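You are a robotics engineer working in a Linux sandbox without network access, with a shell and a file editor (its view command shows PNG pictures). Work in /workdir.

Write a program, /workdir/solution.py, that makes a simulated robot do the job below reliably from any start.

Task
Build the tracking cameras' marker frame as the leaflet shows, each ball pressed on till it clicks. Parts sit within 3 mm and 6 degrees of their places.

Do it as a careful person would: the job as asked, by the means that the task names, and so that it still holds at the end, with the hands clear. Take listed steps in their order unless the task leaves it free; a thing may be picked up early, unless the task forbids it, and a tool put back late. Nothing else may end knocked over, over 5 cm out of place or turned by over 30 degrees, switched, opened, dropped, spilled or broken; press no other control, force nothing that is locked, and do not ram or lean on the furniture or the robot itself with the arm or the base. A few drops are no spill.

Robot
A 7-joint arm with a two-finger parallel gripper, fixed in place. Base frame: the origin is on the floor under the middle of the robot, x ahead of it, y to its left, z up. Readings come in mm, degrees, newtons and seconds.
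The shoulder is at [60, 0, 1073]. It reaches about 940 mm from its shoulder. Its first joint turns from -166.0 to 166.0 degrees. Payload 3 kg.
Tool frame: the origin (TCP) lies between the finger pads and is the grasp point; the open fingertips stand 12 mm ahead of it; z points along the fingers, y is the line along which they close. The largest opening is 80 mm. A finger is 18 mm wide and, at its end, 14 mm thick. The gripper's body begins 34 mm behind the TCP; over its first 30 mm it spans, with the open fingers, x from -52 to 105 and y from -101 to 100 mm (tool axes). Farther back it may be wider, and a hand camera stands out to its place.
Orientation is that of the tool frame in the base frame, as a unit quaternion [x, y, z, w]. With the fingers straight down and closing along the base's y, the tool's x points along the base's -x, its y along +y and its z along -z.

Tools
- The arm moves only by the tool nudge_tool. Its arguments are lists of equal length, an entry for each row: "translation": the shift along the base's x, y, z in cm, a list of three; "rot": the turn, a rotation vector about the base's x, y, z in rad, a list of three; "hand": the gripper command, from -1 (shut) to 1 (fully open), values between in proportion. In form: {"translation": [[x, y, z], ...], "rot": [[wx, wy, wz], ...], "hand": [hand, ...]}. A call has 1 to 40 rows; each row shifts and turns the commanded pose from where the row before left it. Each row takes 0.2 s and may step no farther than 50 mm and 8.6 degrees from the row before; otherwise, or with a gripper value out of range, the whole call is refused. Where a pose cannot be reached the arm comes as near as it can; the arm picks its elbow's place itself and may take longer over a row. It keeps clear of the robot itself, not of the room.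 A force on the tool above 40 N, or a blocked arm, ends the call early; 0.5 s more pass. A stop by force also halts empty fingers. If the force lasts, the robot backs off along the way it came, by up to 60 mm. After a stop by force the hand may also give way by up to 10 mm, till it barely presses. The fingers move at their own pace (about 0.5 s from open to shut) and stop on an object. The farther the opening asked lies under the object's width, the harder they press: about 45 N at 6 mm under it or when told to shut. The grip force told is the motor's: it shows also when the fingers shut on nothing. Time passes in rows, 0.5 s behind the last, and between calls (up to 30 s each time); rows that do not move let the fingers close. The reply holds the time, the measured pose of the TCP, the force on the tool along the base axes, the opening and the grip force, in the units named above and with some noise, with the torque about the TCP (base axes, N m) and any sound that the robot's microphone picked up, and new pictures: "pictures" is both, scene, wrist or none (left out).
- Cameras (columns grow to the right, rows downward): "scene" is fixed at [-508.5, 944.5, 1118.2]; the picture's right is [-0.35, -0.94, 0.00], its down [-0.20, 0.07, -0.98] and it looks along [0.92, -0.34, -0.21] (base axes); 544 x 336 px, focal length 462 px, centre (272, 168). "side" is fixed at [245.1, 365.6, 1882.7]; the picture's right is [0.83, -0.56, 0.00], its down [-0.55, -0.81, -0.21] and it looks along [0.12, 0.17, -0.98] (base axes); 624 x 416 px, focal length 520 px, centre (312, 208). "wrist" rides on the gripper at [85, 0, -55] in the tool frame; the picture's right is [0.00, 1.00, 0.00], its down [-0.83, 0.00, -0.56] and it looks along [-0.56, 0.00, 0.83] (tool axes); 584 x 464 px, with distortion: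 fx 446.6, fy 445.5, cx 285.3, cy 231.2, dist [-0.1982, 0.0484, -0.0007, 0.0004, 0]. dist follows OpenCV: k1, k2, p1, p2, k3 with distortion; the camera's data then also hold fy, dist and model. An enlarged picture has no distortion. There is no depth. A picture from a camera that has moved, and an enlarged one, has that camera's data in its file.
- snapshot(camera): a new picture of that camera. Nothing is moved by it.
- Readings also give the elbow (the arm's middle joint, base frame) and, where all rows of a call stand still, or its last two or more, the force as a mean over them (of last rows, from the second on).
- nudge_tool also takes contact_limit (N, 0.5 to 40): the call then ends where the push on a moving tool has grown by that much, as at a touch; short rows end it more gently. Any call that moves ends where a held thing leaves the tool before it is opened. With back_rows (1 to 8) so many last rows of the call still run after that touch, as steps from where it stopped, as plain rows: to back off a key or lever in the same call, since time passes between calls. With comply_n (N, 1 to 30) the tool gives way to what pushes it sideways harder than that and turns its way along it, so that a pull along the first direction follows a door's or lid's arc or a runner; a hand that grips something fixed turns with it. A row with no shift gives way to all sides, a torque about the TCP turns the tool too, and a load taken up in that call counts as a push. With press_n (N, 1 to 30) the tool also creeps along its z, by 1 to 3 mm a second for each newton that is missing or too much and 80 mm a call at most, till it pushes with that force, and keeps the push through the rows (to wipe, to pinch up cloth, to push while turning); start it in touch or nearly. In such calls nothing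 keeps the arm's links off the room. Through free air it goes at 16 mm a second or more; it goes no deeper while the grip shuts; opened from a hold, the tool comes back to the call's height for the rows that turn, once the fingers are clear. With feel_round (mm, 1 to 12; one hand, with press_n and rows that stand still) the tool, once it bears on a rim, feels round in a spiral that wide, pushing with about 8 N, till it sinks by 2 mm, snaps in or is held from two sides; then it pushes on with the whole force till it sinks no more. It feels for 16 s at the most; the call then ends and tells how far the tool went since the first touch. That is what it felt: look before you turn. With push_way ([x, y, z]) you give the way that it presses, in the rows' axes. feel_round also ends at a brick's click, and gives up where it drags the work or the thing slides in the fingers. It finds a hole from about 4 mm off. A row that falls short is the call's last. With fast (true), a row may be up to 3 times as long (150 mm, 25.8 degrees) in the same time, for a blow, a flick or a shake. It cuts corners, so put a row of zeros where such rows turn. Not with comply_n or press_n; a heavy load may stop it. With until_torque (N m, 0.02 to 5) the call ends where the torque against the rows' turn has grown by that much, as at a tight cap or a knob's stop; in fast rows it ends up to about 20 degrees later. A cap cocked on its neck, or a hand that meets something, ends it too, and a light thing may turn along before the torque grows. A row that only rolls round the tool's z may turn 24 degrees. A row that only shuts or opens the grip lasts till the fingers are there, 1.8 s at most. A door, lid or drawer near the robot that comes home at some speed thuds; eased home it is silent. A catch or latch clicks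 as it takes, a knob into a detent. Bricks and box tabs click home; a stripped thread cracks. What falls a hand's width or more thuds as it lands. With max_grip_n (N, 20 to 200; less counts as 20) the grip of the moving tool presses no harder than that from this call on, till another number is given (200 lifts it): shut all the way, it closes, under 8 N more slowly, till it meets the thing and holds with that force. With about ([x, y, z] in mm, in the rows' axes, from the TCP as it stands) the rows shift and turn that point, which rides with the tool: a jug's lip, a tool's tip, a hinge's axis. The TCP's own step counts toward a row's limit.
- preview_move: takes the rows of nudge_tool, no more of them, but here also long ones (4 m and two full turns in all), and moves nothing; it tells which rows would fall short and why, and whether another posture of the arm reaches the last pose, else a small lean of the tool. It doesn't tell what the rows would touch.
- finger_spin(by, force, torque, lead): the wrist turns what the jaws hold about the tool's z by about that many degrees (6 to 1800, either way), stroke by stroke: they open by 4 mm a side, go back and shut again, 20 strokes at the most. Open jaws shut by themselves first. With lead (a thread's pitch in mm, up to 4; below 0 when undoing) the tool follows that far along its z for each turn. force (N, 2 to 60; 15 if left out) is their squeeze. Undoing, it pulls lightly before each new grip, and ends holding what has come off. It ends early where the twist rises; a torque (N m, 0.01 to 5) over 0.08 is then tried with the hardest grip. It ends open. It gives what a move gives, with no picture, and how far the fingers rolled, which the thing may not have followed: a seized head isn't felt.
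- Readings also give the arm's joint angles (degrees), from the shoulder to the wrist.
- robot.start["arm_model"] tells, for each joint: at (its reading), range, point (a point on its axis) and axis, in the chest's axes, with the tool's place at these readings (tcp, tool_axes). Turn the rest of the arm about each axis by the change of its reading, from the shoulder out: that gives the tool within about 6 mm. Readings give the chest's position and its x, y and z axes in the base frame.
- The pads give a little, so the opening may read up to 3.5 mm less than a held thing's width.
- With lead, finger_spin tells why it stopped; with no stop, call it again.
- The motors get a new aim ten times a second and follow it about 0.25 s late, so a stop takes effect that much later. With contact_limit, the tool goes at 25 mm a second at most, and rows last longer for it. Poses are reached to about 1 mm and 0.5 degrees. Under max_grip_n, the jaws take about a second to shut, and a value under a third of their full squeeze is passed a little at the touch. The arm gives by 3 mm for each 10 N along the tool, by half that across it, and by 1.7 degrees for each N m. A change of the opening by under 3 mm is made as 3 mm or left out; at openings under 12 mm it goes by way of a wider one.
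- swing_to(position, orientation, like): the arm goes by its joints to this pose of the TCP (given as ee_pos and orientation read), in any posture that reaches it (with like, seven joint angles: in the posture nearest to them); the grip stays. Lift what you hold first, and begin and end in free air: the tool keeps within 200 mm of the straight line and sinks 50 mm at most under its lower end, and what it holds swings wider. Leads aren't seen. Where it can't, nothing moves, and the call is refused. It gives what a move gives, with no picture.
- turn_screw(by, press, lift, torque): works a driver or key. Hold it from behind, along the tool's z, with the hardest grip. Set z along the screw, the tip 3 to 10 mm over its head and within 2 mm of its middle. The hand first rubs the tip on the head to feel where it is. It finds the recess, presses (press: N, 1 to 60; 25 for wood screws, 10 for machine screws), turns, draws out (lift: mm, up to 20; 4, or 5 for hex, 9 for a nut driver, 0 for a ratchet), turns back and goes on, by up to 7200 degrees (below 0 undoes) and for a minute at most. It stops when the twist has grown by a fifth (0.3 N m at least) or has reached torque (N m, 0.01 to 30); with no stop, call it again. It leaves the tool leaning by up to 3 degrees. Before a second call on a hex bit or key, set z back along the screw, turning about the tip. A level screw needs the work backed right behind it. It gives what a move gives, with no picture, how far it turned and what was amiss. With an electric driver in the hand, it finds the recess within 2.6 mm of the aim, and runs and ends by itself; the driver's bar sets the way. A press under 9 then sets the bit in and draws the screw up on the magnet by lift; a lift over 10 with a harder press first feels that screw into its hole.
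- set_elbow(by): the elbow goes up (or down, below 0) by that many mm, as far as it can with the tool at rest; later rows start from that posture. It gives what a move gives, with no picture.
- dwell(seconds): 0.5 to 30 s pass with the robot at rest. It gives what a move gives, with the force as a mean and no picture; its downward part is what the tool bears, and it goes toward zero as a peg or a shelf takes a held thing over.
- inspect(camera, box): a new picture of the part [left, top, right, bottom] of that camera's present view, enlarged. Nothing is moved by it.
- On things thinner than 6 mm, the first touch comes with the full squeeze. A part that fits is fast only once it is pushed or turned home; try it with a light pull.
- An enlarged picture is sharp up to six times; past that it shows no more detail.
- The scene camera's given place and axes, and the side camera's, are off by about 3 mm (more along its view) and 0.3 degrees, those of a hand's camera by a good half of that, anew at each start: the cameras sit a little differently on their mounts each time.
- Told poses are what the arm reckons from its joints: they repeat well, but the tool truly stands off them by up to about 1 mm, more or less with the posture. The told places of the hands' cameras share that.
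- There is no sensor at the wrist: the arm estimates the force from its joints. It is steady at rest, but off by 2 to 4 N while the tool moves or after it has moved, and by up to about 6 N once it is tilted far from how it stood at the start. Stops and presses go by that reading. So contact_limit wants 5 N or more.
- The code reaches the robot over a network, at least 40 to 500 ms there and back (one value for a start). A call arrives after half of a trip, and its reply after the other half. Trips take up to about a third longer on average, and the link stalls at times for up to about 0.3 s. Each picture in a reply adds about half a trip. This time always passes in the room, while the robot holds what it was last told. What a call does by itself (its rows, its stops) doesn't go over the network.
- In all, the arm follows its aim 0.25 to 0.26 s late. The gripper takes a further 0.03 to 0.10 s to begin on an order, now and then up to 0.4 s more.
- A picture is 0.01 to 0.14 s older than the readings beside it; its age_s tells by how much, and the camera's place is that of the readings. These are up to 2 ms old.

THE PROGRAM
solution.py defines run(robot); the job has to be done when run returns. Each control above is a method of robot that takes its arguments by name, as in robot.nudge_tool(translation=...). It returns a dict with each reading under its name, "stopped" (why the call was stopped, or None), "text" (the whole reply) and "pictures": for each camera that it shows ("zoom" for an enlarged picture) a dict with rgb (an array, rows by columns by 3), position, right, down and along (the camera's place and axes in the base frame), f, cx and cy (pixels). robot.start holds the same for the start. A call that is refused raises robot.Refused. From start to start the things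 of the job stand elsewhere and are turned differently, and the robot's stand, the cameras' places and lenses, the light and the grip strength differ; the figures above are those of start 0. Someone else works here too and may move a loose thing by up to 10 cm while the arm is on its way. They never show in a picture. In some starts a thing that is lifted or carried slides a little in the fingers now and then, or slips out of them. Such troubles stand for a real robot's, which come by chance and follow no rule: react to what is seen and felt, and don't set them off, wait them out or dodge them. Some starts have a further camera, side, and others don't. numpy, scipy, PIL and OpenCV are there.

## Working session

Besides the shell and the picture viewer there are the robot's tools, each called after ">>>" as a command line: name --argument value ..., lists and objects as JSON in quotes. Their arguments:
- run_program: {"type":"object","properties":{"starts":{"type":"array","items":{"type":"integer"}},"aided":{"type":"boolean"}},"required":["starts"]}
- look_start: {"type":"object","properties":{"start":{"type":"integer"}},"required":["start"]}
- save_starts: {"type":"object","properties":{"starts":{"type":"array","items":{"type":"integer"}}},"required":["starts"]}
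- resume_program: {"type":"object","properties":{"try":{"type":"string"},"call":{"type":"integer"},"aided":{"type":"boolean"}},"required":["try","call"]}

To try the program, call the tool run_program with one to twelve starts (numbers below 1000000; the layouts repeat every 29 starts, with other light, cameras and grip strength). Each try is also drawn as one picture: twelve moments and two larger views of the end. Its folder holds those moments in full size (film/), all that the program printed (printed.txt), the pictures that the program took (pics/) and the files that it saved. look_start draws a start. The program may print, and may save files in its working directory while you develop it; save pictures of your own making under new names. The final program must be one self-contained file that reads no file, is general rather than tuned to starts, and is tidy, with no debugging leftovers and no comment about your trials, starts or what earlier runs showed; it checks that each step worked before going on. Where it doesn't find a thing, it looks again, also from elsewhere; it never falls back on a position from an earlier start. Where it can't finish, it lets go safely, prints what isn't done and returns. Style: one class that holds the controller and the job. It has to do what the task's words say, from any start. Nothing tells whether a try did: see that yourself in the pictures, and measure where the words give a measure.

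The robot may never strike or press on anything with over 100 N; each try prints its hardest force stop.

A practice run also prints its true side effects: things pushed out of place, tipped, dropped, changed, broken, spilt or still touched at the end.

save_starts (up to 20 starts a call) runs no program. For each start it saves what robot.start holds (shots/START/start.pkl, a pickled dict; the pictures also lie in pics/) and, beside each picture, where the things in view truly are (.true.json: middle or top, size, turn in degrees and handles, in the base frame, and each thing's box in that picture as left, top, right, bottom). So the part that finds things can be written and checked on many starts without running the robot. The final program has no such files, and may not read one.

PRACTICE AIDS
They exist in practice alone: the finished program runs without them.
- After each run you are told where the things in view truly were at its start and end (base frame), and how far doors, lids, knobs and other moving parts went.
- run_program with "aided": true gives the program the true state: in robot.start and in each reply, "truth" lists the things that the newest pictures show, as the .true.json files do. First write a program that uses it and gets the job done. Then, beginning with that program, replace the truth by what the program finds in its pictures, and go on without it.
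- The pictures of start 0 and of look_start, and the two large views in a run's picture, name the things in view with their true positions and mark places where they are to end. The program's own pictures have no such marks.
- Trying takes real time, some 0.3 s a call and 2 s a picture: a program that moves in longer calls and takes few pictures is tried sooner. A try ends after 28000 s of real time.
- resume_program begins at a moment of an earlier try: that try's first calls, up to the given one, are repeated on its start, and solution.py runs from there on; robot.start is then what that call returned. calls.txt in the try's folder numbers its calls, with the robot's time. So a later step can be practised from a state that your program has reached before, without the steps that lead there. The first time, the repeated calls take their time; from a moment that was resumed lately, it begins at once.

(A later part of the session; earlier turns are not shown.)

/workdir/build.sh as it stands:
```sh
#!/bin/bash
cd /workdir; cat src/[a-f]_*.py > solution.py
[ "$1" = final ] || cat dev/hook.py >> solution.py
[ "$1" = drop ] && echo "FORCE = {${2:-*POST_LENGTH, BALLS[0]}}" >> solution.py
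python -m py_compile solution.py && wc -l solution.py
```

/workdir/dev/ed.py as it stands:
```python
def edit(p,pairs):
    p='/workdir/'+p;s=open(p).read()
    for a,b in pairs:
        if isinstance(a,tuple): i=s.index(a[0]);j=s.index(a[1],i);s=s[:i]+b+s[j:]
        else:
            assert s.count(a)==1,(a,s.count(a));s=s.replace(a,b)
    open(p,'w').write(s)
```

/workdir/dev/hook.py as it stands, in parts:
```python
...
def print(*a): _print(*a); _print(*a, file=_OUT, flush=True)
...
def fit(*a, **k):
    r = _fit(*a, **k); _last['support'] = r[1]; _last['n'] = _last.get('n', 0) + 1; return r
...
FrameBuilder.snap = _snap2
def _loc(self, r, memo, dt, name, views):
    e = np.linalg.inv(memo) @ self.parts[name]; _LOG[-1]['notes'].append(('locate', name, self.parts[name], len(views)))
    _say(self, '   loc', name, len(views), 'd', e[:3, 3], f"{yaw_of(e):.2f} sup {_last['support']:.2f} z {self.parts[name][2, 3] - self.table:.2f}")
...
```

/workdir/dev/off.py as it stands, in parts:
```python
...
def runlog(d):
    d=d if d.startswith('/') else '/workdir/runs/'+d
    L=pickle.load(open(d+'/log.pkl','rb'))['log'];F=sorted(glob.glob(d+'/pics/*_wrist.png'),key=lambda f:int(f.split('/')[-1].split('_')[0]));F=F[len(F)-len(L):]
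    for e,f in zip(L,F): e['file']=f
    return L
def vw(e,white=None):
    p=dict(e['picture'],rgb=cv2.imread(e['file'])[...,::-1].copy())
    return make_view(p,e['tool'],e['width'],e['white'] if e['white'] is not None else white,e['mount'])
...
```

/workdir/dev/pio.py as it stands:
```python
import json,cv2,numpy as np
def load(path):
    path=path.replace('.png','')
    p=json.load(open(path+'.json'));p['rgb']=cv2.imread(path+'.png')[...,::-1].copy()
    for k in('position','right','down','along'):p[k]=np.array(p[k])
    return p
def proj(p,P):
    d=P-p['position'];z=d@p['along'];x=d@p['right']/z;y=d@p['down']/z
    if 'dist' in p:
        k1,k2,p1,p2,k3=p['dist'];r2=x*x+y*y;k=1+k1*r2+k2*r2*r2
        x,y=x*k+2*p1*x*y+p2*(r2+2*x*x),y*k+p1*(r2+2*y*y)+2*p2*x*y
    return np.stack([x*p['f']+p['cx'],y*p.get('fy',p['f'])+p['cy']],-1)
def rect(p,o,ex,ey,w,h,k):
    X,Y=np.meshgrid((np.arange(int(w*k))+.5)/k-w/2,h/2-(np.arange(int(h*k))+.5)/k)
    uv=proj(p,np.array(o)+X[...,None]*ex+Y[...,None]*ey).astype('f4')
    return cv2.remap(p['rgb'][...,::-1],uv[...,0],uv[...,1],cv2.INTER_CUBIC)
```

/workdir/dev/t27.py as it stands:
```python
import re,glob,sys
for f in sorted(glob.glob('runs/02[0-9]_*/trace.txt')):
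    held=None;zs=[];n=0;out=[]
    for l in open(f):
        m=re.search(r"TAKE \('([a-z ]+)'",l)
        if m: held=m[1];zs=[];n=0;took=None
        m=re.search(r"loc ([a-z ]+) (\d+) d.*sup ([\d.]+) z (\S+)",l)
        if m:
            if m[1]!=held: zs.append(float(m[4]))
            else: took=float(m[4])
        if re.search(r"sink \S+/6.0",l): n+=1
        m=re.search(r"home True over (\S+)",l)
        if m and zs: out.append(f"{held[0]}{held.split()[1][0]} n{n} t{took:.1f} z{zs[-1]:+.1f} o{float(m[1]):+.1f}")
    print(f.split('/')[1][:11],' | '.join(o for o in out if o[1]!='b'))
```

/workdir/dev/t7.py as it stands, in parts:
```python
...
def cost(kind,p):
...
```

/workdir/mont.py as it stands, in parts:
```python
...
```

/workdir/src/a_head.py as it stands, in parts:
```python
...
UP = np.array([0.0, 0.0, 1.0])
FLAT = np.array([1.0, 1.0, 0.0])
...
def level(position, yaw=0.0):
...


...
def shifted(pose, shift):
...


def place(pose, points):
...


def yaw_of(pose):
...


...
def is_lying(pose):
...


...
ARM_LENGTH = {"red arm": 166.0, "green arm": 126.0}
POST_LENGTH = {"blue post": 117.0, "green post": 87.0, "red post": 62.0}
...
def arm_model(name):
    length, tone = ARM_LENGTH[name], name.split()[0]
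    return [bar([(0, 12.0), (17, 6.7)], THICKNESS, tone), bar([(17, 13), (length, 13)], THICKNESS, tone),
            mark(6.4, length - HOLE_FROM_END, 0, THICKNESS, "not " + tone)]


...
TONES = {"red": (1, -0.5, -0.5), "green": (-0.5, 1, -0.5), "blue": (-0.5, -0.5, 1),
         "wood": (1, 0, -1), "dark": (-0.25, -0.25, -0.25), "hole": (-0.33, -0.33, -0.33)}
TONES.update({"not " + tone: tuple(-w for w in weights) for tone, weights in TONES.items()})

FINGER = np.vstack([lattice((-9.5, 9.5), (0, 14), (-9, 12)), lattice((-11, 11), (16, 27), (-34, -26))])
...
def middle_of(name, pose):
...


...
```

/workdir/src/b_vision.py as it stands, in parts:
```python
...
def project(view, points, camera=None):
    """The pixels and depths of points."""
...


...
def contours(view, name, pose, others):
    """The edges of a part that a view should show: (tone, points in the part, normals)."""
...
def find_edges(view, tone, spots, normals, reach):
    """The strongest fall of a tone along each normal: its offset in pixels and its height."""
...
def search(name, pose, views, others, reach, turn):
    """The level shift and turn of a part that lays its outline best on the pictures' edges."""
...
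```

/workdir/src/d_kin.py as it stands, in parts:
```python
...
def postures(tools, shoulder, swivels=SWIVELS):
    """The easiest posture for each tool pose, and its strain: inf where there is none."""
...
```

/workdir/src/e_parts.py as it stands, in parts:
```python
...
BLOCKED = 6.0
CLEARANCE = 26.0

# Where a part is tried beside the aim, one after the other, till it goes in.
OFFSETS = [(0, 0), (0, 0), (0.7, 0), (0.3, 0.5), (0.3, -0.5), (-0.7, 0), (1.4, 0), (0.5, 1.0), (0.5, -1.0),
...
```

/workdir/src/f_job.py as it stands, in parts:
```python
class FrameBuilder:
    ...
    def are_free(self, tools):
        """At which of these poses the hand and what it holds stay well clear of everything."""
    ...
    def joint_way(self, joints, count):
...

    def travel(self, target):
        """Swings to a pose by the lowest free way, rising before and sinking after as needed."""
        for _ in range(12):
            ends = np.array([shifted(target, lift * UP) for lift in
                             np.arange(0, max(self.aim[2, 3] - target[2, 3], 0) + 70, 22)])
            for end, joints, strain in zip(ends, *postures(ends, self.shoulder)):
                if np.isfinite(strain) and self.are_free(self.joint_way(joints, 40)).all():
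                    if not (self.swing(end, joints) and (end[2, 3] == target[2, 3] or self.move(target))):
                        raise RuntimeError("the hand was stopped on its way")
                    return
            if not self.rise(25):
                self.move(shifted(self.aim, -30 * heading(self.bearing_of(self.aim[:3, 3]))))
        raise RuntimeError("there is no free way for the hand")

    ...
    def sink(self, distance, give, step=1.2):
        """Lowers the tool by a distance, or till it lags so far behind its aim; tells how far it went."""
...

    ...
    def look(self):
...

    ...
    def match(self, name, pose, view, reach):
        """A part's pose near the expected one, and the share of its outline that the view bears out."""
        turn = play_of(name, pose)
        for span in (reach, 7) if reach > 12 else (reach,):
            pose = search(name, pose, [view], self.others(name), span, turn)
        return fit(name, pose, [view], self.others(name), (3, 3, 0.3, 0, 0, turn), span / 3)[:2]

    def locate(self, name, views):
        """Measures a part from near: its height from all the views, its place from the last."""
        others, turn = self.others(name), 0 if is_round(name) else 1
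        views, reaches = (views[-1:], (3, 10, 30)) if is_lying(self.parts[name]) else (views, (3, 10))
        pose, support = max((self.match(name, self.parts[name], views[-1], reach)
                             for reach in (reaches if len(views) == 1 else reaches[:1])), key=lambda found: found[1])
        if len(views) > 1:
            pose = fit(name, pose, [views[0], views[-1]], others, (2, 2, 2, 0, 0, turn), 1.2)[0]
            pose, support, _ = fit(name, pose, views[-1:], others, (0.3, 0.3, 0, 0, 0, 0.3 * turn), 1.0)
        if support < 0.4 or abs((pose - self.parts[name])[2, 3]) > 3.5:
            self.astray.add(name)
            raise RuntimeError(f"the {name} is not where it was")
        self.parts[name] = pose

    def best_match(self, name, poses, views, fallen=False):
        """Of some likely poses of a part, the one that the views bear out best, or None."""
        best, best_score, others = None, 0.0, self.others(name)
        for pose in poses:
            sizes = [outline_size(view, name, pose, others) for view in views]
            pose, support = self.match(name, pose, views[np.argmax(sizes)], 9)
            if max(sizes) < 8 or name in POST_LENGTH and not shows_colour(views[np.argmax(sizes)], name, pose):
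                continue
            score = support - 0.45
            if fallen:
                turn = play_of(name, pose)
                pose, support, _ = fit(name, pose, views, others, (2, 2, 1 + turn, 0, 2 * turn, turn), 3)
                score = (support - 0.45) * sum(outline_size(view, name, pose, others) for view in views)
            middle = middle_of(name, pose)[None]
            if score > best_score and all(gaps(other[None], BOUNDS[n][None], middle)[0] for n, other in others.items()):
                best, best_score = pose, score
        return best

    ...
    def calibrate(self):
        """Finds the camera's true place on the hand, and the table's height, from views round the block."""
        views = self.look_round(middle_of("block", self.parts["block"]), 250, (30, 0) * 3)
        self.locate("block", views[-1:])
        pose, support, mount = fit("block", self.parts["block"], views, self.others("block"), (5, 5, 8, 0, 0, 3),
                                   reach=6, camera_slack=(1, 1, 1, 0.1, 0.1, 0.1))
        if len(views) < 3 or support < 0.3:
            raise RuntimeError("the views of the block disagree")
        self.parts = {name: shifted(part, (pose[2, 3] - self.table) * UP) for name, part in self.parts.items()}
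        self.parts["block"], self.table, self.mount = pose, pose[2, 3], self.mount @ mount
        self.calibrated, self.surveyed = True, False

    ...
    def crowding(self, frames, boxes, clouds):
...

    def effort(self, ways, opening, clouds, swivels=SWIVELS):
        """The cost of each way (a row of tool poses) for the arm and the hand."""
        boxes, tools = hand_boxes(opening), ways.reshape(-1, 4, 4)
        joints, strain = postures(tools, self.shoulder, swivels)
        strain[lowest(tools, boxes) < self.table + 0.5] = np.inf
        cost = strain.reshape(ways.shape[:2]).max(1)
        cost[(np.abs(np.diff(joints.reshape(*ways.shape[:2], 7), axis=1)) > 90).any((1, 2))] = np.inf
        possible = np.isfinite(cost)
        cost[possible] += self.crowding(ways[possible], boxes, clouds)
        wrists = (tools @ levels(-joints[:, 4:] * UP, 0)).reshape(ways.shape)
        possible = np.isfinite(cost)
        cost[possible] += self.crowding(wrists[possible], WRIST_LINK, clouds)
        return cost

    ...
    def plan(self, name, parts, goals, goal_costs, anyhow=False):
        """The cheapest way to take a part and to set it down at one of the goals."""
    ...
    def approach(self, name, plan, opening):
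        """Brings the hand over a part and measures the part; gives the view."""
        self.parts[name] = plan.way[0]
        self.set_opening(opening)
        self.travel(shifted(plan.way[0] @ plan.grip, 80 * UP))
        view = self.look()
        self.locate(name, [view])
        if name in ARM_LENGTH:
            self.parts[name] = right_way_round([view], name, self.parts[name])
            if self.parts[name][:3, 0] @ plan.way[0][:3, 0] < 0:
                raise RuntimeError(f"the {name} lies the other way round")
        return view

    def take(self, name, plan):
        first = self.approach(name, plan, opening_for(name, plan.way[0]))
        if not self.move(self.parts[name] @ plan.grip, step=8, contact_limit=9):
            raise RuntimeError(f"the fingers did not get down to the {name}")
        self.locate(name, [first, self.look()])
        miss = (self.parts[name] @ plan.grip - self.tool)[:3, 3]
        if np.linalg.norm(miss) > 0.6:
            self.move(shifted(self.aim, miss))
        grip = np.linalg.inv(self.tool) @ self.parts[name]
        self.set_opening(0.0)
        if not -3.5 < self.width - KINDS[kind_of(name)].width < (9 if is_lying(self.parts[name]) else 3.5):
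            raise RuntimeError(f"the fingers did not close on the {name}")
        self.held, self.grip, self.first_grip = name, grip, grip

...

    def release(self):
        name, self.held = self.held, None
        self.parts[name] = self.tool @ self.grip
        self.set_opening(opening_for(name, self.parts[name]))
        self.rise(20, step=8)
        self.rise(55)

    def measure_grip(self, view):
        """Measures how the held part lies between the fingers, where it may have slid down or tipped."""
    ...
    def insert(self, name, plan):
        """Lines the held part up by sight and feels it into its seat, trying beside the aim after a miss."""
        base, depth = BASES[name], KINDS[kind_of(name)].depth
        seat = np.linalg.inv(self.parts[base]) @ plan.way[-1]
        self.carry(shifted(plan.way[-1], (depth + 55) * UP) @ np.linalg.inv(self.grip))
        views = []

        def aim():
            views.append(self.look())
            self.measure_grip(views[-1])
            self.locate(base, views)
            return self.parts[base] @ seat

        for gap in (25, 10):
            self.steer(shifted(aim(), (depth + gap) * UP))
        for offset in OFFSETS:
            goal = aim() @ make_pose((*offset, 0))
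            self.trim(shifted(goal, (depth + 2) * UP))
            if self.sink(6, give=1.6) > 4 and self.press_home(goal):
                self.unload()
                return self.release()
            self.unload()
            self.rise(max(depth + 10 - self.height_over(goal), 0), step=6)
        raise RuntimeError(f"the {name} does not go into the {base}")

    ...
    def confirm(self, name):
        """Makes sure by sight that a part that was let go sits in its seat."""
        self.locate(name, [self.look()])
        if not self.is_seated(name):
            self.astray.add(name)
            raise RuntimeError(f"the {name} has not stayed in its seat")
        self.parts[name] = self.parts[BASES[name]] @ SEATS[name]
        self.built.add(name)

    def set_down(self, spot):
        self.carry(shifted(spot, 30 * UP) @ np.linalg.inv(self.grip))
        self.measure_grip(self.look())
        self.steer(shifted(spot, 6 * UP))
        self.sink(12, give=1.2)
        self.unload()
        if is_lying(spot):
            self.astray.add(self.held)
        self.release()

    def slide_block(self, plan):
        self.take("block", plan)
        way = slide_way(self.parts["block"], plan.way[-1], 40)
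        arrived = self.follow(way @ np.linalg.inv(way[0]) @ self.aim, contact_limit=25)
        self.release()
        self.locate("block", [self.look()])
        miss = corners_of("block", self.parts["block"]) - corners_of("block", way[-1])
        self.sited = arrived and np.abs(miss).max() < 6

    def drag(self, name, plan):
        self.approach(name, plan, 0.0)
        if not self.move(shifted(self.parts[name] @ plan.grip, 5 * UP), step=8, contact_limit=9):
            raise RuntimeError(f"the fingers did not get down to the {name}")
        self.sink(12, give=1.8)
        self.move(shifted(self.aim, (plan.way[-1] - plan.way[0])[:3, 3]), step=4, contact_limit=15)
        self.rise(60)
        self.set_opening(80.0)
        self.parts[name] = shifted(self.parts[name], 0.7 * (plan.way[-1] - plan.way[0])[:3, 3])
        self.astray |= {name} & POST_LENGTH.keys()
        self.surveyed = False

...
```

```bash
cd /workdir; sed -i "s/if o\[1\]!='b'/if o[1]=='b'/" dev/t27.py; python dev/t27.py; grep -n "TAKE\|Setback\|SITE\|DRAG\|sink\|STOP" runs/026_start51/trace.txt | head -50 | cut -c1-190; grep -n -A70 "SET" runs/025_start44/trace.txt | tail -75 | cut -c1-170
```

```text
021_start1 fb n1 t21.4 z+3.1 o+0.6 | sb n1 t21.6 z+3.4 o-0.1 | tb n1 t21.9 z+4.0 o+1.0
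021_start10 fb n1 t22.0 z+3.7 o+0.3 | sb n1 t21.9 z+3.9 o+0.0
021_start20 fb n1 t22.3 z+3.7 o+0.7 | sb n1 t21.8 z+3.7 o+0.5 | tb n1 t0.2 z+4.1 o-0.1
021_start5 fb n1 t21.7 z+3.5 o+0.2 | sb n1 t22.0 z+4.2 o-0.4 | tb n1 t22.2 z+4.1 o+0.2
022_start12 fb n1 t22.3 z+4.5 o-0.1 | sb n1 t0.5 z+4.3 o+0.1
022_start26 fb n1 t22.4 z+4.6 o-0.3
023_start0 
023_start28 fb n1 t-0.4 z+3.7 o-0.5 | sb n1 t-0.3 z+4.2 o-0.5 | tb n1 t21.6 z+3.7 o-0.5
023_start6 
024_start35 fb n1 t22.4 z+4.2 o+0.7 | sb n1 t22.1 z+4.7 o-1.2 | tb n1 t22.0 z+3.9 o-0.1
024_start37 fb n1 t22.8 z+4.7 o-0.2 | sb n1 t22.4 z+3.8 o+1.0 | tb n1 t22.5 z+4.5 o-0.2
024_start40 fb n1 t21.9 z+3.2 o+0.9 | sb n1 t22.2 z+3.8 o+0.6 | tb n1 t21.8 z+4.3 o-0.5
024_start44 fb n1 t22.3 z+4.1 o+0.1 | sb n1 t21.6 z+3.9 o-0.1
025_start44 tb n10 t21.6 z+4.5 o+0.0
026_start36 fb n1 t21.7 z+4.5 o-0.4 | sb n1 t21.7 z+3.3 o+0.6 | tb n1 t21.9 z+4.1 o-0.0
026_start46 fb n1 t22.3 z+3.2 o+1.0 | sb n1 t22.1 z+3.9 o-1.0 | tb n1 t22.3 z+3.9 o+0.3
026_start47 fb n1 t-0.0 z+4.4 o-0.2 | sb n1 t22.2 z+3.9 o+0.0 | tb n1 t20.9 z+4.2 o-0.4
026_start51 fb n1 t21.9 z+3.9 o+0.2 | sb n1 t21.9 z+3.6 o+0.4 | tb n1 t21.4 z+4.3 o-1.0
026_start53 fb n1 t22.5 z+4.2 o+0.2 | sb n1 t22.3 z+2.9 o+1.7 | tb n2 t22.6 z+3.6 o+1.0
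026_start54 fb n1 t22.1 z+4.7 o-0.6 | sb n1 t22.1 z+3.2 o+0.7 | tb n3 t22.2 z+3.8 o-0.1
5:[66 p22] SITE () () cost 10.6 cpu 14.5 grip [25.46 25.46 15.  ] tilt 0 [383.49 490.53] -176 -> [383.49 570.53] 169
6:[66 p22] TAKE ('block',) () cost 10.6 cpu 0.0 grip [25.46 25.46 15.  ] tilt 0 [383.49 490.53] -176 -> [383.49 570.53] 169
12:[109 p25] DRAG green arm
13:[109 p25] TAKE ('green arm',) () cost 0.1 cpu 0.0 grip [63.28 -3.75 33.07] tilt 20 [336.   717.38] 134 -> [324.35 679.11] 134
15:[131 p26]    sink 13.2/12.0 lag -0.2 F [-0.3, 1.5, 1.1] drift [-0.2  0.1]
17:[151 p34] SITE () () cost 5.7 cpu 13.4 grip [25.46 25.46 15.  ] tilt 0 [384.23 568.85] 168 -> [384.23 568.85] 168
18:[151 p34] TAKE ('red arm',) () cost 2.0 cpu 0.0 grip [66.  0. 16.] tilt 10 [150.79 718.52] -42 -> [360.46 573.91] 168
19:[176 p34]    STOP None None [-0.3, 0.1, -0.6] [ -0.74  -0.09 -26.9 ] ['out of reach, approached as far as the arm can: row 1 (row 1: the arm is stretched; short by 27.0 mm and 0.0 degrees
20:[179 p34]    STOP None None [0.2, 1.3, -0.2] [-0.07 -0.25 -5.5 ] ['out of reach, approached as far as the arm can: row 1 (row 1: the arm is stretched; short by 5.0 mm and 0.0 degrees)']
21:[181 p34]    STOP None None [-1.0, 0.0, 0.3] [-0.67 -0.17 -6.8 ] ['out of reach, approached as far as the arm can: row 1 (row 1: the arm is stretched; short by 7.0 mm and 0.0 degrees)']
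22:[183 p34]    STOP None None [-0.3, -0.2, -1.3] [-0.27  0.43 -8.4 ] ['out of reach, approached as far as the arm can: row 1 (row 1: the arm is stretched; short by 8.0 mm and 0.0 degrees)']
23:[185 p34]    STOP None None [-1.4, 1.8, -1.6] [ -0.58  -0.93 -10.7 ] ['out of reach, approached as far as the arm can: row 1 (row 1: the arm is stretched; short by 11.0 mm and 0.0 degrees
24:[187 p34]    STOP None None [-0.1, 0.8, -1.4] [  0.44   0.51 -13.2 ] ['out of reach, approached as far as the arm can: row 1 (row 1: the arm is stretched; short by 13.0 mm and 0.0 degrees
25:Setback: there is no free way for the hand.
27:[203 p42] SITE () () cost 5.9 cpu 11.9 grip [25.46 25.46 15.  ] tilt 0 [384.03 568.97] 168 -> [384.03 568.97] 168
28:[203 p42] TAKE ('red arm',) () cost 2.1 cpu 0.0 grip [66.  0. 16.] tilt 10 [150.32 719.04] -42 -> [360.27 574.06] 168
29:[224 p42]    STOP None None [0.3, 0.3, -1.7] [ 0.12 -0.42 -5.9 ] ['out of reach, approached as far as the arm can: row 1 (row 1: the arm is stretched; short by 7.0 mm and 0.0 degrees)']
30:[228 p42]    STOP None None [-1.4, -0.2, -0.8] [ -0.11  -0.21 -26.4 ] ['out of reach, approached as far as the arm can: row 1 (row 1: the arm is stretched; short by 25.0 mm and 0.0 degree
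31:[231 p42]    STOP None None [-0.4, -0.2, -0.6] [ -0.12  -1.01 -26.4 ] ['out of reach, approached as far as the arm can: row 1 (row 1: the arm is stretched; short by 27.0 mm and 0.0 degree
32:[233 p42]    STOP None None [-1.6, 0.3, 0.7] [ 0.07  0.08 -4.6 ] ['out of reach, approached as far as the arm can: row 1 (row 1: the arm is stretched; short by 4.0 mm and 0.0 degrees)']
33:[235 p42]    STOP None None [0.1, 0.5, -0.2] [-0.33 -0.92 -6.4 ] ['out of reach, approached as far as the arm can: row 1 (row 1: the arm is stretched; short by 7.0 mm and 0.0 degrees)']
34:[238 p42]    STOP None None [-0.3, 1.2, 0.5] [  0.54  -0.72 -12.4 ] ['out of reach, approached as far as the arm can: row 1 (row 1: the arm is stretched; short by 13.0 mm and 0.0 degrees)
35:[242 p42]    STOP stopped in row 1: the arm was blocked (arm near the robot's body); the commanded pose is now the measured one None [-0.9, 0.9, 0.0] [-2.82 30.19 -0.2 ] []
36:[243 p42]    STOP None None [0.3, 0.1, -1.2] [  0.3  -0.6 -21.9] ['out of reach, approached as far as the arm can: row 1 (row 1: the arm is stretched; short by 21.0 mm and 0.0 degrees)']
37:Setback: there is no free way for the hand.
39:[259 p50] SITE () () cost 5.9 cpu 13.4 grip [25.46 25.46 15.  ] tilt 0 [383.91 569.61] 168 -> [383.91 569.61] 168
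40:[259 p50] TAKE ('red arm',) () cost 2.1 cpu 0.0 grip [66.  0. 16.] tilt 10 [150.52 719.04] -42 -> [360.15 574.7 ] 168
41:[279 p50]    STOP None None [-0.8, 0.6, -2.2] [ -0.03  -0.21 -23.2 ] ['out of reach, approached as far as the arm can: row 1 (row 1: the arm is stretched; short by 24.0 mm and 0.0 degrees
42:[282 p50]    STOP None None [0.2, 0.5, -1.8] [ -0.47   0.13 -18.  ] ['out of reach, approached as far as the arm can: row 1 (row 1: the arm is stretched; short by 17.0 mm and 0.0 degrees)
43:[286 p50]    STOP None None [-0.1, -0.2, -0.4] [ -1.07  -0.26 -21.3 ] ['out of reach, approached as far as the arm can: row 1 (row 1: the arm is stretched; short by 21.0 mm and 0.0 degree
44:[289 p50]    STOP None None [-0.7, 0.3, -1.7] [  0.03  -0.15 -24.2 ] ['out of reach, approached as far as the arm can: row 1 (row 1: the arm is stretched; short by 24.0 mm and 0.0 degrees
45:[292 p50]    STOP None None [-0.9, 0.9, -0.8] [ -1.37  -0.16 -26.5 ] ['out of reach, approached as far as the arm can: row 1 (row 1: the arm is stretched; short by 27.0 mm and 0.0 degrees
46:[294 p50]    STOP None None [-0.6, 0.6, -0.7] [-0.07  0.45 -4.3 ] ['out of reach, approached as far as the arm can: row 1 (row 1: the arm is stretched; short by 5.0 mm and 0.0 degrees)']
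47:[296 p50]    STOP None None [-0.1, 0.2, -1.3] [-0.18 -0.62 -6.9 ] ['out of reach, approached as far as the arm can: row 1 (row 1: the arm is stretched; short by 6.0 mm and 0.0 degrees)']
48:Setback: there is no free way for the hand.
50:[312 p58] SITE () () cost 5.6 cpu 11.3 grip [25.46 25.46 15.  ] tilt 0 [383.98 568.99] 168 -> [383.98 568.99] 168
51:[312 p58] TAKE ('red arm',) () cost 2.0 cpu 0.0 grip [66.  0. 16.] tilt 10 [150.17 717.39] -42 -> [360.21 574.05] 168
52:[334 p58]    STOP None None [-0.2, -0.4, -0.9] [  0.66  -1.21 -26.8 ] ['out of reach, approached as far as the arm can: row 1 (row 1: the arm is stretched; short by 27.0 mm and 0.0 degree
53:[336 p58]    STOP None None [-0.4, 0.0, 0.2] [-0.38 -0.01 -5.3 ] ['out of reach, approached as far as the arm can: row 1 (row 1: the arm is stretched; short by 5.0 mm and 0.0 degrees)']
54:[338 p58]    STOP None None [-0.2, -0.1, 0.4] [ 0.39 -0.21 -7.  ] ['out of reach, approached as far as the arm can: row 1 (row 1: the arm is stretched; short by 7.0 mm and 0.0 degrees)']
55:[342 p58]    STOP None None [0.4, -0.5, -1.0] [-0.08 -0.91 -9.4 ] ['out of reach, approached as far as the arm can: row 1 (row 1: the arm is stretched; short by 10.0 mm and 0.0 degrees)']
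56:[344 p58]    STOP None None [0.1, -0.1, -0.3] [  0.31  -0.51 -11.3 ] ['out of reach, approached as far as the arm can: row 1 (row 1: the arm is stretched; short by 11.0 mm and 0.0 degrees
57:[347 p58]    STOP None None [-1.2, 0.5, -1.1] [ -0.07   0.29 -12.2 ] ['out of reach, approached as far as the arm can: row 1 (row 1: the arm is stretched; short by 13.0 mm and 0.0 degrees
58:Setback: there is no free way for the hand.
60:[366 p66] SITE () () cost 5.9 cpu 13.1 grip [25.46 25.46 15.  ] tilt 0 [383.9  568.69] 168 -> [383.9  568.69] 168
61:[366 p66] TAKE ('red arm',) () cost 2.1 cpu 0.0 grip [66.  0. 16.] tilt 10 [150.41 718.86] -42 -> [360.14 573.81] 168
62:[387 p66]    STOP None None [1.1, -0.4, -1.3] [-0.96  0.08 -6.4 ] ['out of reach, approached as far as the arm can: row 1 (row 1: the arm is stretched; short by 7.0 mm and 0.0 degrees)']
63:[391 p66]    STOP None None [-0.3, -0.5, -1.7] [ -0.47   0.56 -25.1 ] ['out of reach, approached as far as the arm can: row 1 (row 1: the arm is stretched; short by 24.0 mm and 0.0 degree
64:[394 p66]    STOP None None [0.6, 1.8, 0.0] [ -0.99  -0.7  -26.7 ] ['out of reach, approached as far as the arm can: row 1 (row 1: the arm is stretched; short by 27.0 mm and 0.0 degrees)'
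65:[396 p66]    STOP None None [-0.1, 0.8, -0.6] [ 0.02  0.07 -3.9 ] ['out of reach, approached as far as the arm can: row 1 (row 1: the arm is stretched; short by 5.0 mm and 0.0 degrees)']
13:[921 p14] SET [380.02 567.27 792.51] True
14-[935 p17] EXAM third ball [371.94 554.2  786.69] yaw -178 tilt 79 cpu 4 TRUE ((373.0, 554.0, 785.0), 57.0, 79)
15-[935 p17] PARK ('third ball',) () cost 1.2 cpu 1.7 grip [-4.45  0.   19.36] tilt 65 [387.12 554.69] -178 -> [524.4  367.44] 152
16-[935 p17] PARK ('third ball',) (79.0,) cost 0.2 cpu 2.8 grip [-4.45  0.   19.36] tilt 89 [387.12 554.69] -178 -> [422.3  595.17] -178
17-[935 p17] TAKE ('third ball',) () cost 1.2 cpu 0.0 grip [-4.45  0.   19.36] tilt 65 [387.12 554.69] -178 -> [524.4  367.44] 152
18-[948 p18]    loc third ball 1 d [ 0.33 -0.35  0.81] -0.10 sup 0.93 z 8.34
19-[953 p19]    loc third ball 2 d [ 0.39  3.34 -0.24] -1.69 sup 0.79 z 7.91
20-[956 p19]    width 22.9 F [0.4, 0.6, -0.2] q [ 64  37  -2 111 -24  27  82]
21-[966 p19]    rows True 20 z 39/52 dq [-10.   1.  13.   1.  -8.  -5.   4.]
22-[967 p20]    grip third ball d [-1.27 -0.89 -1.69] [-0.62  1.99  0.  ] tcp [-5.09  0.53 20.52] LOOSE
23-[975 p20]    sink 5.5/12.0 lag 2.1 F [-3.4, -1.0, 5.5] drift [ 0.4 -0.4]
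24:[980 p20] SET [524.4  367.44 797.28] False
25-[980 p20] TAKE ('third ball',) () cost 0.8 cpu 0.0 grip [ 0.  0. 19.] tilt 10 [526.44 367.06] 122 -> [ 89.55 784.65] 69
26-[982 p21]    loc third ball 1 d [ 5.77 -4.73 -0.1 ] 0.00 sup 0.83 z 22.68
27-[987 p22]    loc third ball 2 d [-0.29  0.3  -1.04] 0.00 sup 0.95 z 21.65
28-[990 p22]    width 23.1 F [-0.8, 1.9, -0.1] q [ 36  31   2 117  17  32  81]
29-[1008 p22]    rows True 46 z 62/138 dq [-29.  11.  47.  -3. -44.  10.  19.]
30-[1010 p23]    grip third ball d [-0.01 -2.47  1.15] [-4.8  -0.92 -0.  ] tcp [-0.66  0.06 18.66] LOOSE
31-[1010 p23]    loc red post 1 d [-1.39 -5.31 -0.02] 0.00 sup 1.00 z 3.91
32-[1012 p24]    grip third ball d [-0.01 -0.09  0.  ] [ 0.81 -0.   -0.  ] tcp [-0.65  0.42 18.65] 
33-[1012 p24]    loc red post 2 d [-0.09 -0.29  0.74] 0.00 sup 1.00 z 4.65
34-[1014 p25]    grip third ball d [ 0.01  0.13 -0.  ] [ 0.61 -0.   -0.  ] tcp [-0.66  0.49 18.65] 
35-[1014 p25]    loc red post 3 d [ 0.04 -0.27 -0.08] -0.00 sup 1.00 z 4.57
36-[1031 p25]    sink 1.9/6.0 lag 0.9 F [0.3, -0.2, 2.0] drift [ 0.  -0.3] from [-0.31  0.43 -0.55] [0.43 0.16 0.12]
37-[1033 p26]    grip third ball d [ 0.01  0.01 -0.  ] [ 0.15 -0.   -0.  ] tcp [-0.67  0.52 18.65] 
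38-[1033 p26]    loc red post 4 d [ 0.07  0.14 -0.02] -0.00 sup 1.00 z 4.55
39-[1046 p26]    sink 2.9/6.0 lag 1.2 F [-0.9, -0.3, 3.5] drift [ 0.2 -0.5] from [-0.07  0.08  0.07] [ 0.76 -0.4   0.18]
40-[1049 p27]    grip third ball d [-0.02  0.05 -0.  ] [ 0.18 -0.   -0.  ] tcp [-0.64  0.53 18.65] 
41-[1049 p27]    loc red post 5 d [-0.02 -0.06  0.07] -0.00 sup 1.00 z 4.62
42-[1054 p27]    sink 1.3/6.0 lag 1.0 F [-0.5, 1.0, 4.3] drift [-0.4 -0.1] from [ 0.04  0.05 -0.7 ] [ 0.94 -0.4   0.19]
43-[1057 p28]    grip third ball d [ 0.01 -0.03  0.  ] [-0.05 -0.    0.  ] tcp [-0.66  0.55 18.65] 
44-[1057 p28]    loc red post 6 d [-0.18 -0.09  0.04] -0.00 sup 1.00 z 4.66
45-[1062 p28]    sink 2.9/6.0 lag 1.4 F [0.2, 0.7, 3.7] drift [ 0.3 -0.1] from [-0.15 -0.07  0.66] [ 0.9  -0.4   0.19]
46-[1064 p29]    grip third ball d [ 0.   -0.03  0.  ] [-0.03 -0.    0.  ] tcp [-0.66  0.57 18.65] 
47-[1064 p29]    loc red post 7 d [ 0.11 -0.01  0.01] -0.00 sup 1.00 z 4.66
48-[1082 p29]    sink 2.3/6.0 lag 0.8 F [-1.9, -0.1, 3.4] drift [0.2 0.1] from [-0.07  0.3  -0.14] [ 0.86 -0.4   0.19]
49-[1084 p30]    grip third ball d [-0.    0.01  0.  ] [-0.01 -0.    0.  ] tcp [-0.65  0.55 18.65] 
50-[1084 p30]    loc red post 8 d [-0.02 -0.19 -0.05] -0.00 sup 1.00 z 4.62
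51-[1102 p30]    sink 2.4/6.0 lag 0.8 F [-1.7, 0.1, 2.6] drift [-0.1  0. ] from [ 0.43  0.04 -0.49] [ 0.85 -0.4   0.19]
52-[1104 p31]    grip third ball d [ 0.   -0.13  0.  ] [-0.34 -0.    0.  ] tcp [-0.65  0.57 18.65] 
53-[1104 p31]    loc red post 9 d [0.19 0.04 0.1 ] -0.00 sup 1.00 z 4.71
54-[1122 p31]    sink 2.8/6.0 lag 1.3 F [-0.8, 0.5, 2.7] drift [0.2 1. ] from [-0.34 -0.55  0.81] [ 0.51 -0.41  0.18]
55-[1124 p32]    grip third ball d [-0.03  0.08 -0.  ] [ 0.17  0.   -0.  ] tcp [-0.62  0.55 18.65] 
56-[1124 p32]    loc red post 10 d [-0.12 -0.13 -0.26] -0.00 sup 1.00 z 4.45
57-[1141 p32]    sink 1.8/6.0 lag 0.3 F [-1.5, 1.3, 2.1] drift [-0.4  0.3] from [-0.49 -0.54  0.18] [ 0.77 -0.88  0.18]
58-[1143 p33]    grip third ball d [ 0.03 -0.09  0.  ] [-0.21 -0.   -0.  ] tcp [-0.65  0.58 18.65] 
59-[1143 p33]    loc red post 11 d [-0.05  0.11 -0.17] -0.00 sup 1.00 z 4.28
60-[1162 p33]    sink 3.4/6.0 lag 1.9 F [-1.8, -1.0, 4.4] drift [-0.4  0.6] from [-0.73 -0.44  0.85] [ 0.56 -0.88  0.18]
61-[1165 p34]    grip third ball d [-0.02  0.01 -0.  ] [0.04 0.   0.  ] tcp [-0.63  0.58 18.65] 
62-[1165 p34]    loc red post 12 d [-0.05 -0.2   0.24] -0.00 sup 1.00 z 4.53
63-[1185 p34]    sink 6.1/6.0 lag -0.0 F [-0.5, 0.1, -0.1] drift [ 0.2 -0.7] from [ 0.15 -0.49 -0.2 ] [ 0.5  -0.81  0.17]
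64-[1193 p34]    home True over 0.0 [0.7, -2.3, 14.1] snap
65-[1199 p35]    loc third ball 1 d [ 0.28  0.06 -0.07] 0.00 sup 0.97 z 60.57
66-The frame is built.
67-cpu 34
```

```bash
cd /workdir; cp -r src tmp/src_before27; cat > /tmp/e1.py <<'E'
import sys; sys.path.insert(0,'dev')
from ed import edit
edit('src/e_parts.py',[("CLEARANCE = 26.0\n","CLEARANCE = 26.0\nHOVER = 80.0\n")])
edit('src/f_job.py',[
("""            for end, joints, strain in zip(ends, *postures(ends, self.shoulder)):
                if np.isfinite(strain) and self.are_free(self.joint_way(joints, 40)).all():
""","""            rows, strains = postures(ends, self.shoulder)
            if np.isinf(strains).all():
                break
            for end, joints, strain in zip(ends, rows, strains):
                if np.isfinite(strain) and self.are_free(self.joint_way(joints, 40)).all():
"""),
("(3, 3, 0.3, 0, 0, turn), span / 3)","(3, 3, 0, 0, 0, turn), span / 3)"),
(("    def locate(self, name, views):","    def best_match("),'''    def locate(self, name, view):
        """Measures from near where a part is; its height is known from what it rests on."""
        reaches = (3, 10, 30) if is_lying(self.parts[name]) else (3, 10)
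        pose, support = max((self.match(name, self.parts[name], view, reach) for reach in reaches),
                            key=lambda found: found[1])
        if support < 0.4:
            self.astray.add(name)
            raise RuntimeError(f"the {name} is not where it was")
        self.parts[name] = pose

'''),
("""                pose, support, _ = fit(name, pose, views, others, (2, 2, 1 + turn, 0, 2 * turn, turn), 3)
""","""                lean = turn * (middle_of(name, pose)[2] > self.table + 15)
                pose, support, _ = fit(name, pose, views, others, (2, 2, lean, 0, 2 * lean, turn), 3)
"""),
('self.locate("block", views[-1:])','self.locate("block", views[-1])'),
("""        possible = np.isfinite(cost)
        cost[possible] += self.crowding(ways[possible], boxes, clouds)
""","""        possible = np.isfinite(cost)
        cost[possible] = np.maximum(cost[possible], postures(shifted(ways[possible, 0], HOVER * UP), self.shoulder)[1])
        possible = np.isfinite(cost)
        cost[possible] += self.crowding(ways[possible], boxes, clouds)
"""),
('''        """Brings the hand over a part and measures the part; gives the view."""''','''        """Brings the hand over a part and measures the part."""'''),
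("plan.way[0] @ plan.grip, 80 * UP","plan.way[0] @ plan.grip, HOVER * UP"),
("        self.locate(name, [view])\n","        self.locate(name, view)\n"),
("""lies the other way round")
        return view
""","""lies the other way round")
"""),
("        first = self.approach(","        self.approach("),
("self.locate(name, [first, self.look()])","self.locate(name, self.look())"),
("""    def release(self):
        name, self.held = self.held, None
        self.parts[name] = self.tool @ self.grip
""",'''    def release(self, pose=None):
        """Lets go of the held part, which rests at a pose or else flat on the table, and rises clear of it."""
        name, self.held = self.held, None
        held = self.tool @ self.grip
        self.parts[name] = level(held[:3, 3] * FLAT + self.table * UP, yaw_of(held)) if pose is None else pose
'''),
("""        views = []

        def aim():
            views.append(self.look())
            self.measure_grip(views[-1])
            self.locate(base, views)
""","""
        def aim():
            view = self.look()
            self.measure_grip(view)
            self.locate(base, view)
"""),
("                return self.release()\n","                return self.release(goal)\n"),
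("        self.locate(name, [self.look()])\n","        self.locate(name, self.look())\n"),
("""            self.astray.add(self.held)
        self.release()
""","""            self.astray.add(self.held)
        self.release(spot)
"""),
('self.locate("block", [self.look()])','self.locate("block", self.look())'),
("""        self.sink(12, give=1.8)
""","""        if self.sink(12, give=1.8) >= 12:
            raise RuntimeError(f"the fingers did not meet the {name}")
"""),
])
edit('dev/hook.py',[("def _loc(self, r, memo, dt, name, views):\n","def _loc(self, r, memo, dt, name, view):\n    views = [view]\n")])
E
python /tmp/e1.py; cat dev/ed.py; ./build.sh; grep -n "def locate" -A14 src/f_job.py; grep -n "locate\|release" dev/mock.py
```

```text
def edit(p,pairs):
    p='/workdir/'+p;s=open(p).read()
    for a,b in pairs:
        if isinstance(a,tuple): i=s.index(a[0]);j=s.index(a[1],i);s=s[:i]+b+s[j:]
        else:
            assert s.count(a)==1,(a,s.count(a));s=s.replace(a,b)
    open(p,'w').write(s)
1778 solution.py
181:    def locate(self, name, view):
182-        """Measures from near where a part is; its height is known from what it rests on."""
183-        reaches = (3, 10, 30) if is_lying(self.parts[name]) else (3, 10)
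184-        pose, support = max((self.match(name, self.parts[name], view, reach) for reach in reaches),
185-                            key=lambda found: found[1])
186-        if support < 0.4:
187-            self.astray.add(name)
188-            raise RuntimeError(f"the {name} is not where it was")
189-        self.parts[name] = pose
190-
191-    def best_match(self, name, poses, views, fallen=False):
192-        """Of some likely poses of a part, the one that the views bear out best, or None."""
193-        best, best_score, others = None, 0.0, self.others(name)
194-        for pose in poses:
195-            sizes = [outline_size(view, name, pose, others) for view in views]
32:    def locate(s,*a): pass
```

```bash
cd /workdir/dev; cat > t28.py <<'E'
from off import *
import os
res=[]
for d in sorted(glob.glob('/workdir/runs/02[1-6]_*')):
    if not os.path.exists(d+'/log.pkl'): continue
    L=runlog(d);seen={}
    for i,e in enumerate(L):
        for n in e['notes']:
            if n[0]=='locate' and n[1] in ARM_LENGTH and e['held'] in POST_LENGTH and seen.setdefault(n[1],0)<3:
                seen[n[1]]+=1;name=n[1];v=vw(e);oth={k:p for k,p in e['parts'].items() if k!=name}
                row=[]
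                for mode in (0,1):
                    TONES['not red']=(-1,.5,.5) if mode==0 else (-.7,0,0);TONES['not green']=(.5,-1,.5) if mode==0 else (0,-.7,0)
                    Q=level(n[2][:3,3]*FLAT+e['table']*UP,yaw_of(n[2]));Q=search(name,Q,[v],oth,3,4);Q,s,_=fit(name,Q,[v],oth,(3,3,0,0,0,4),1)
                    ok=[0]
                    for tone,pts,nm in contours(v,name,Q,oth):
                        if tone.startswith('not'):
                            px,dep=project(v,place(Q,pts));off,h=find_edges(v,tone,place(Q,pts),nm,0.7);ok=(h>0.03)&(abs(off)*dep/v.focal<.4);bias=np.median(off*dep/v.focal)
                    row+=[s,np.mean(ok),bias,*place(Q,[ARM_LENGTH[name]-14,0,0])[:2]]
                res.append((d[-11:],i+1,name,row))
A=np.array([r[3] for r in res]);R=np.array([r[2]=='red arm' for r in res])
for m in (R,~R): print(A[m][:,[0,1,2,5,6,7]].mean(0),np.percentile(A[m][:,[0,1,5,6]],10,axis=0),'shift',np.percentile(np.linalg.norm(A[m][:,3:5]-A[m][:,8:10],axis=1),[50,90,100]))
E
timeout 500 python t28.py
```

```text
[ 0.97  0.93 -0.08  0.98  1.    0.01] [0.96 0.82 0.95 1.  ] shift [0.02 0.06 0.1 ]
[ 0.91  0.91 -0.08  0.92  0.94 -0.03] [0.75 0.67 0.76 0.7 ] shift [0.02 0.05 0.15]
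```

```bash
cd /workdir; cat > /tmp/e2.py <<'E'
import sys; sys.path.insert(0,'dev')
from ed import edit
edit('src/a_head.py',[('THICKNESS, "not " + tone)','THICKNESS, "hole in " + tone)'),
('''"hole": (-0.33, -0.33, -0.33)}
TONES.update({"not " + tone: tuple(-w for w in weights) for tone, weights in TONES.items()})
''','''"hole": (-0.33, -0.33, -0.33),
         "hole in red": (-0.7, 0, 0), "hole in green": (0, -0.7, 0)}
''')])
E
python /tmp/e2.py; grep -n '"not ' src/*.py; ./build.sh
```

```text
src/f_job.py:307:            raise RuntimeError("not in sight: " + ", ".join(missing))
1778 solution.py
```

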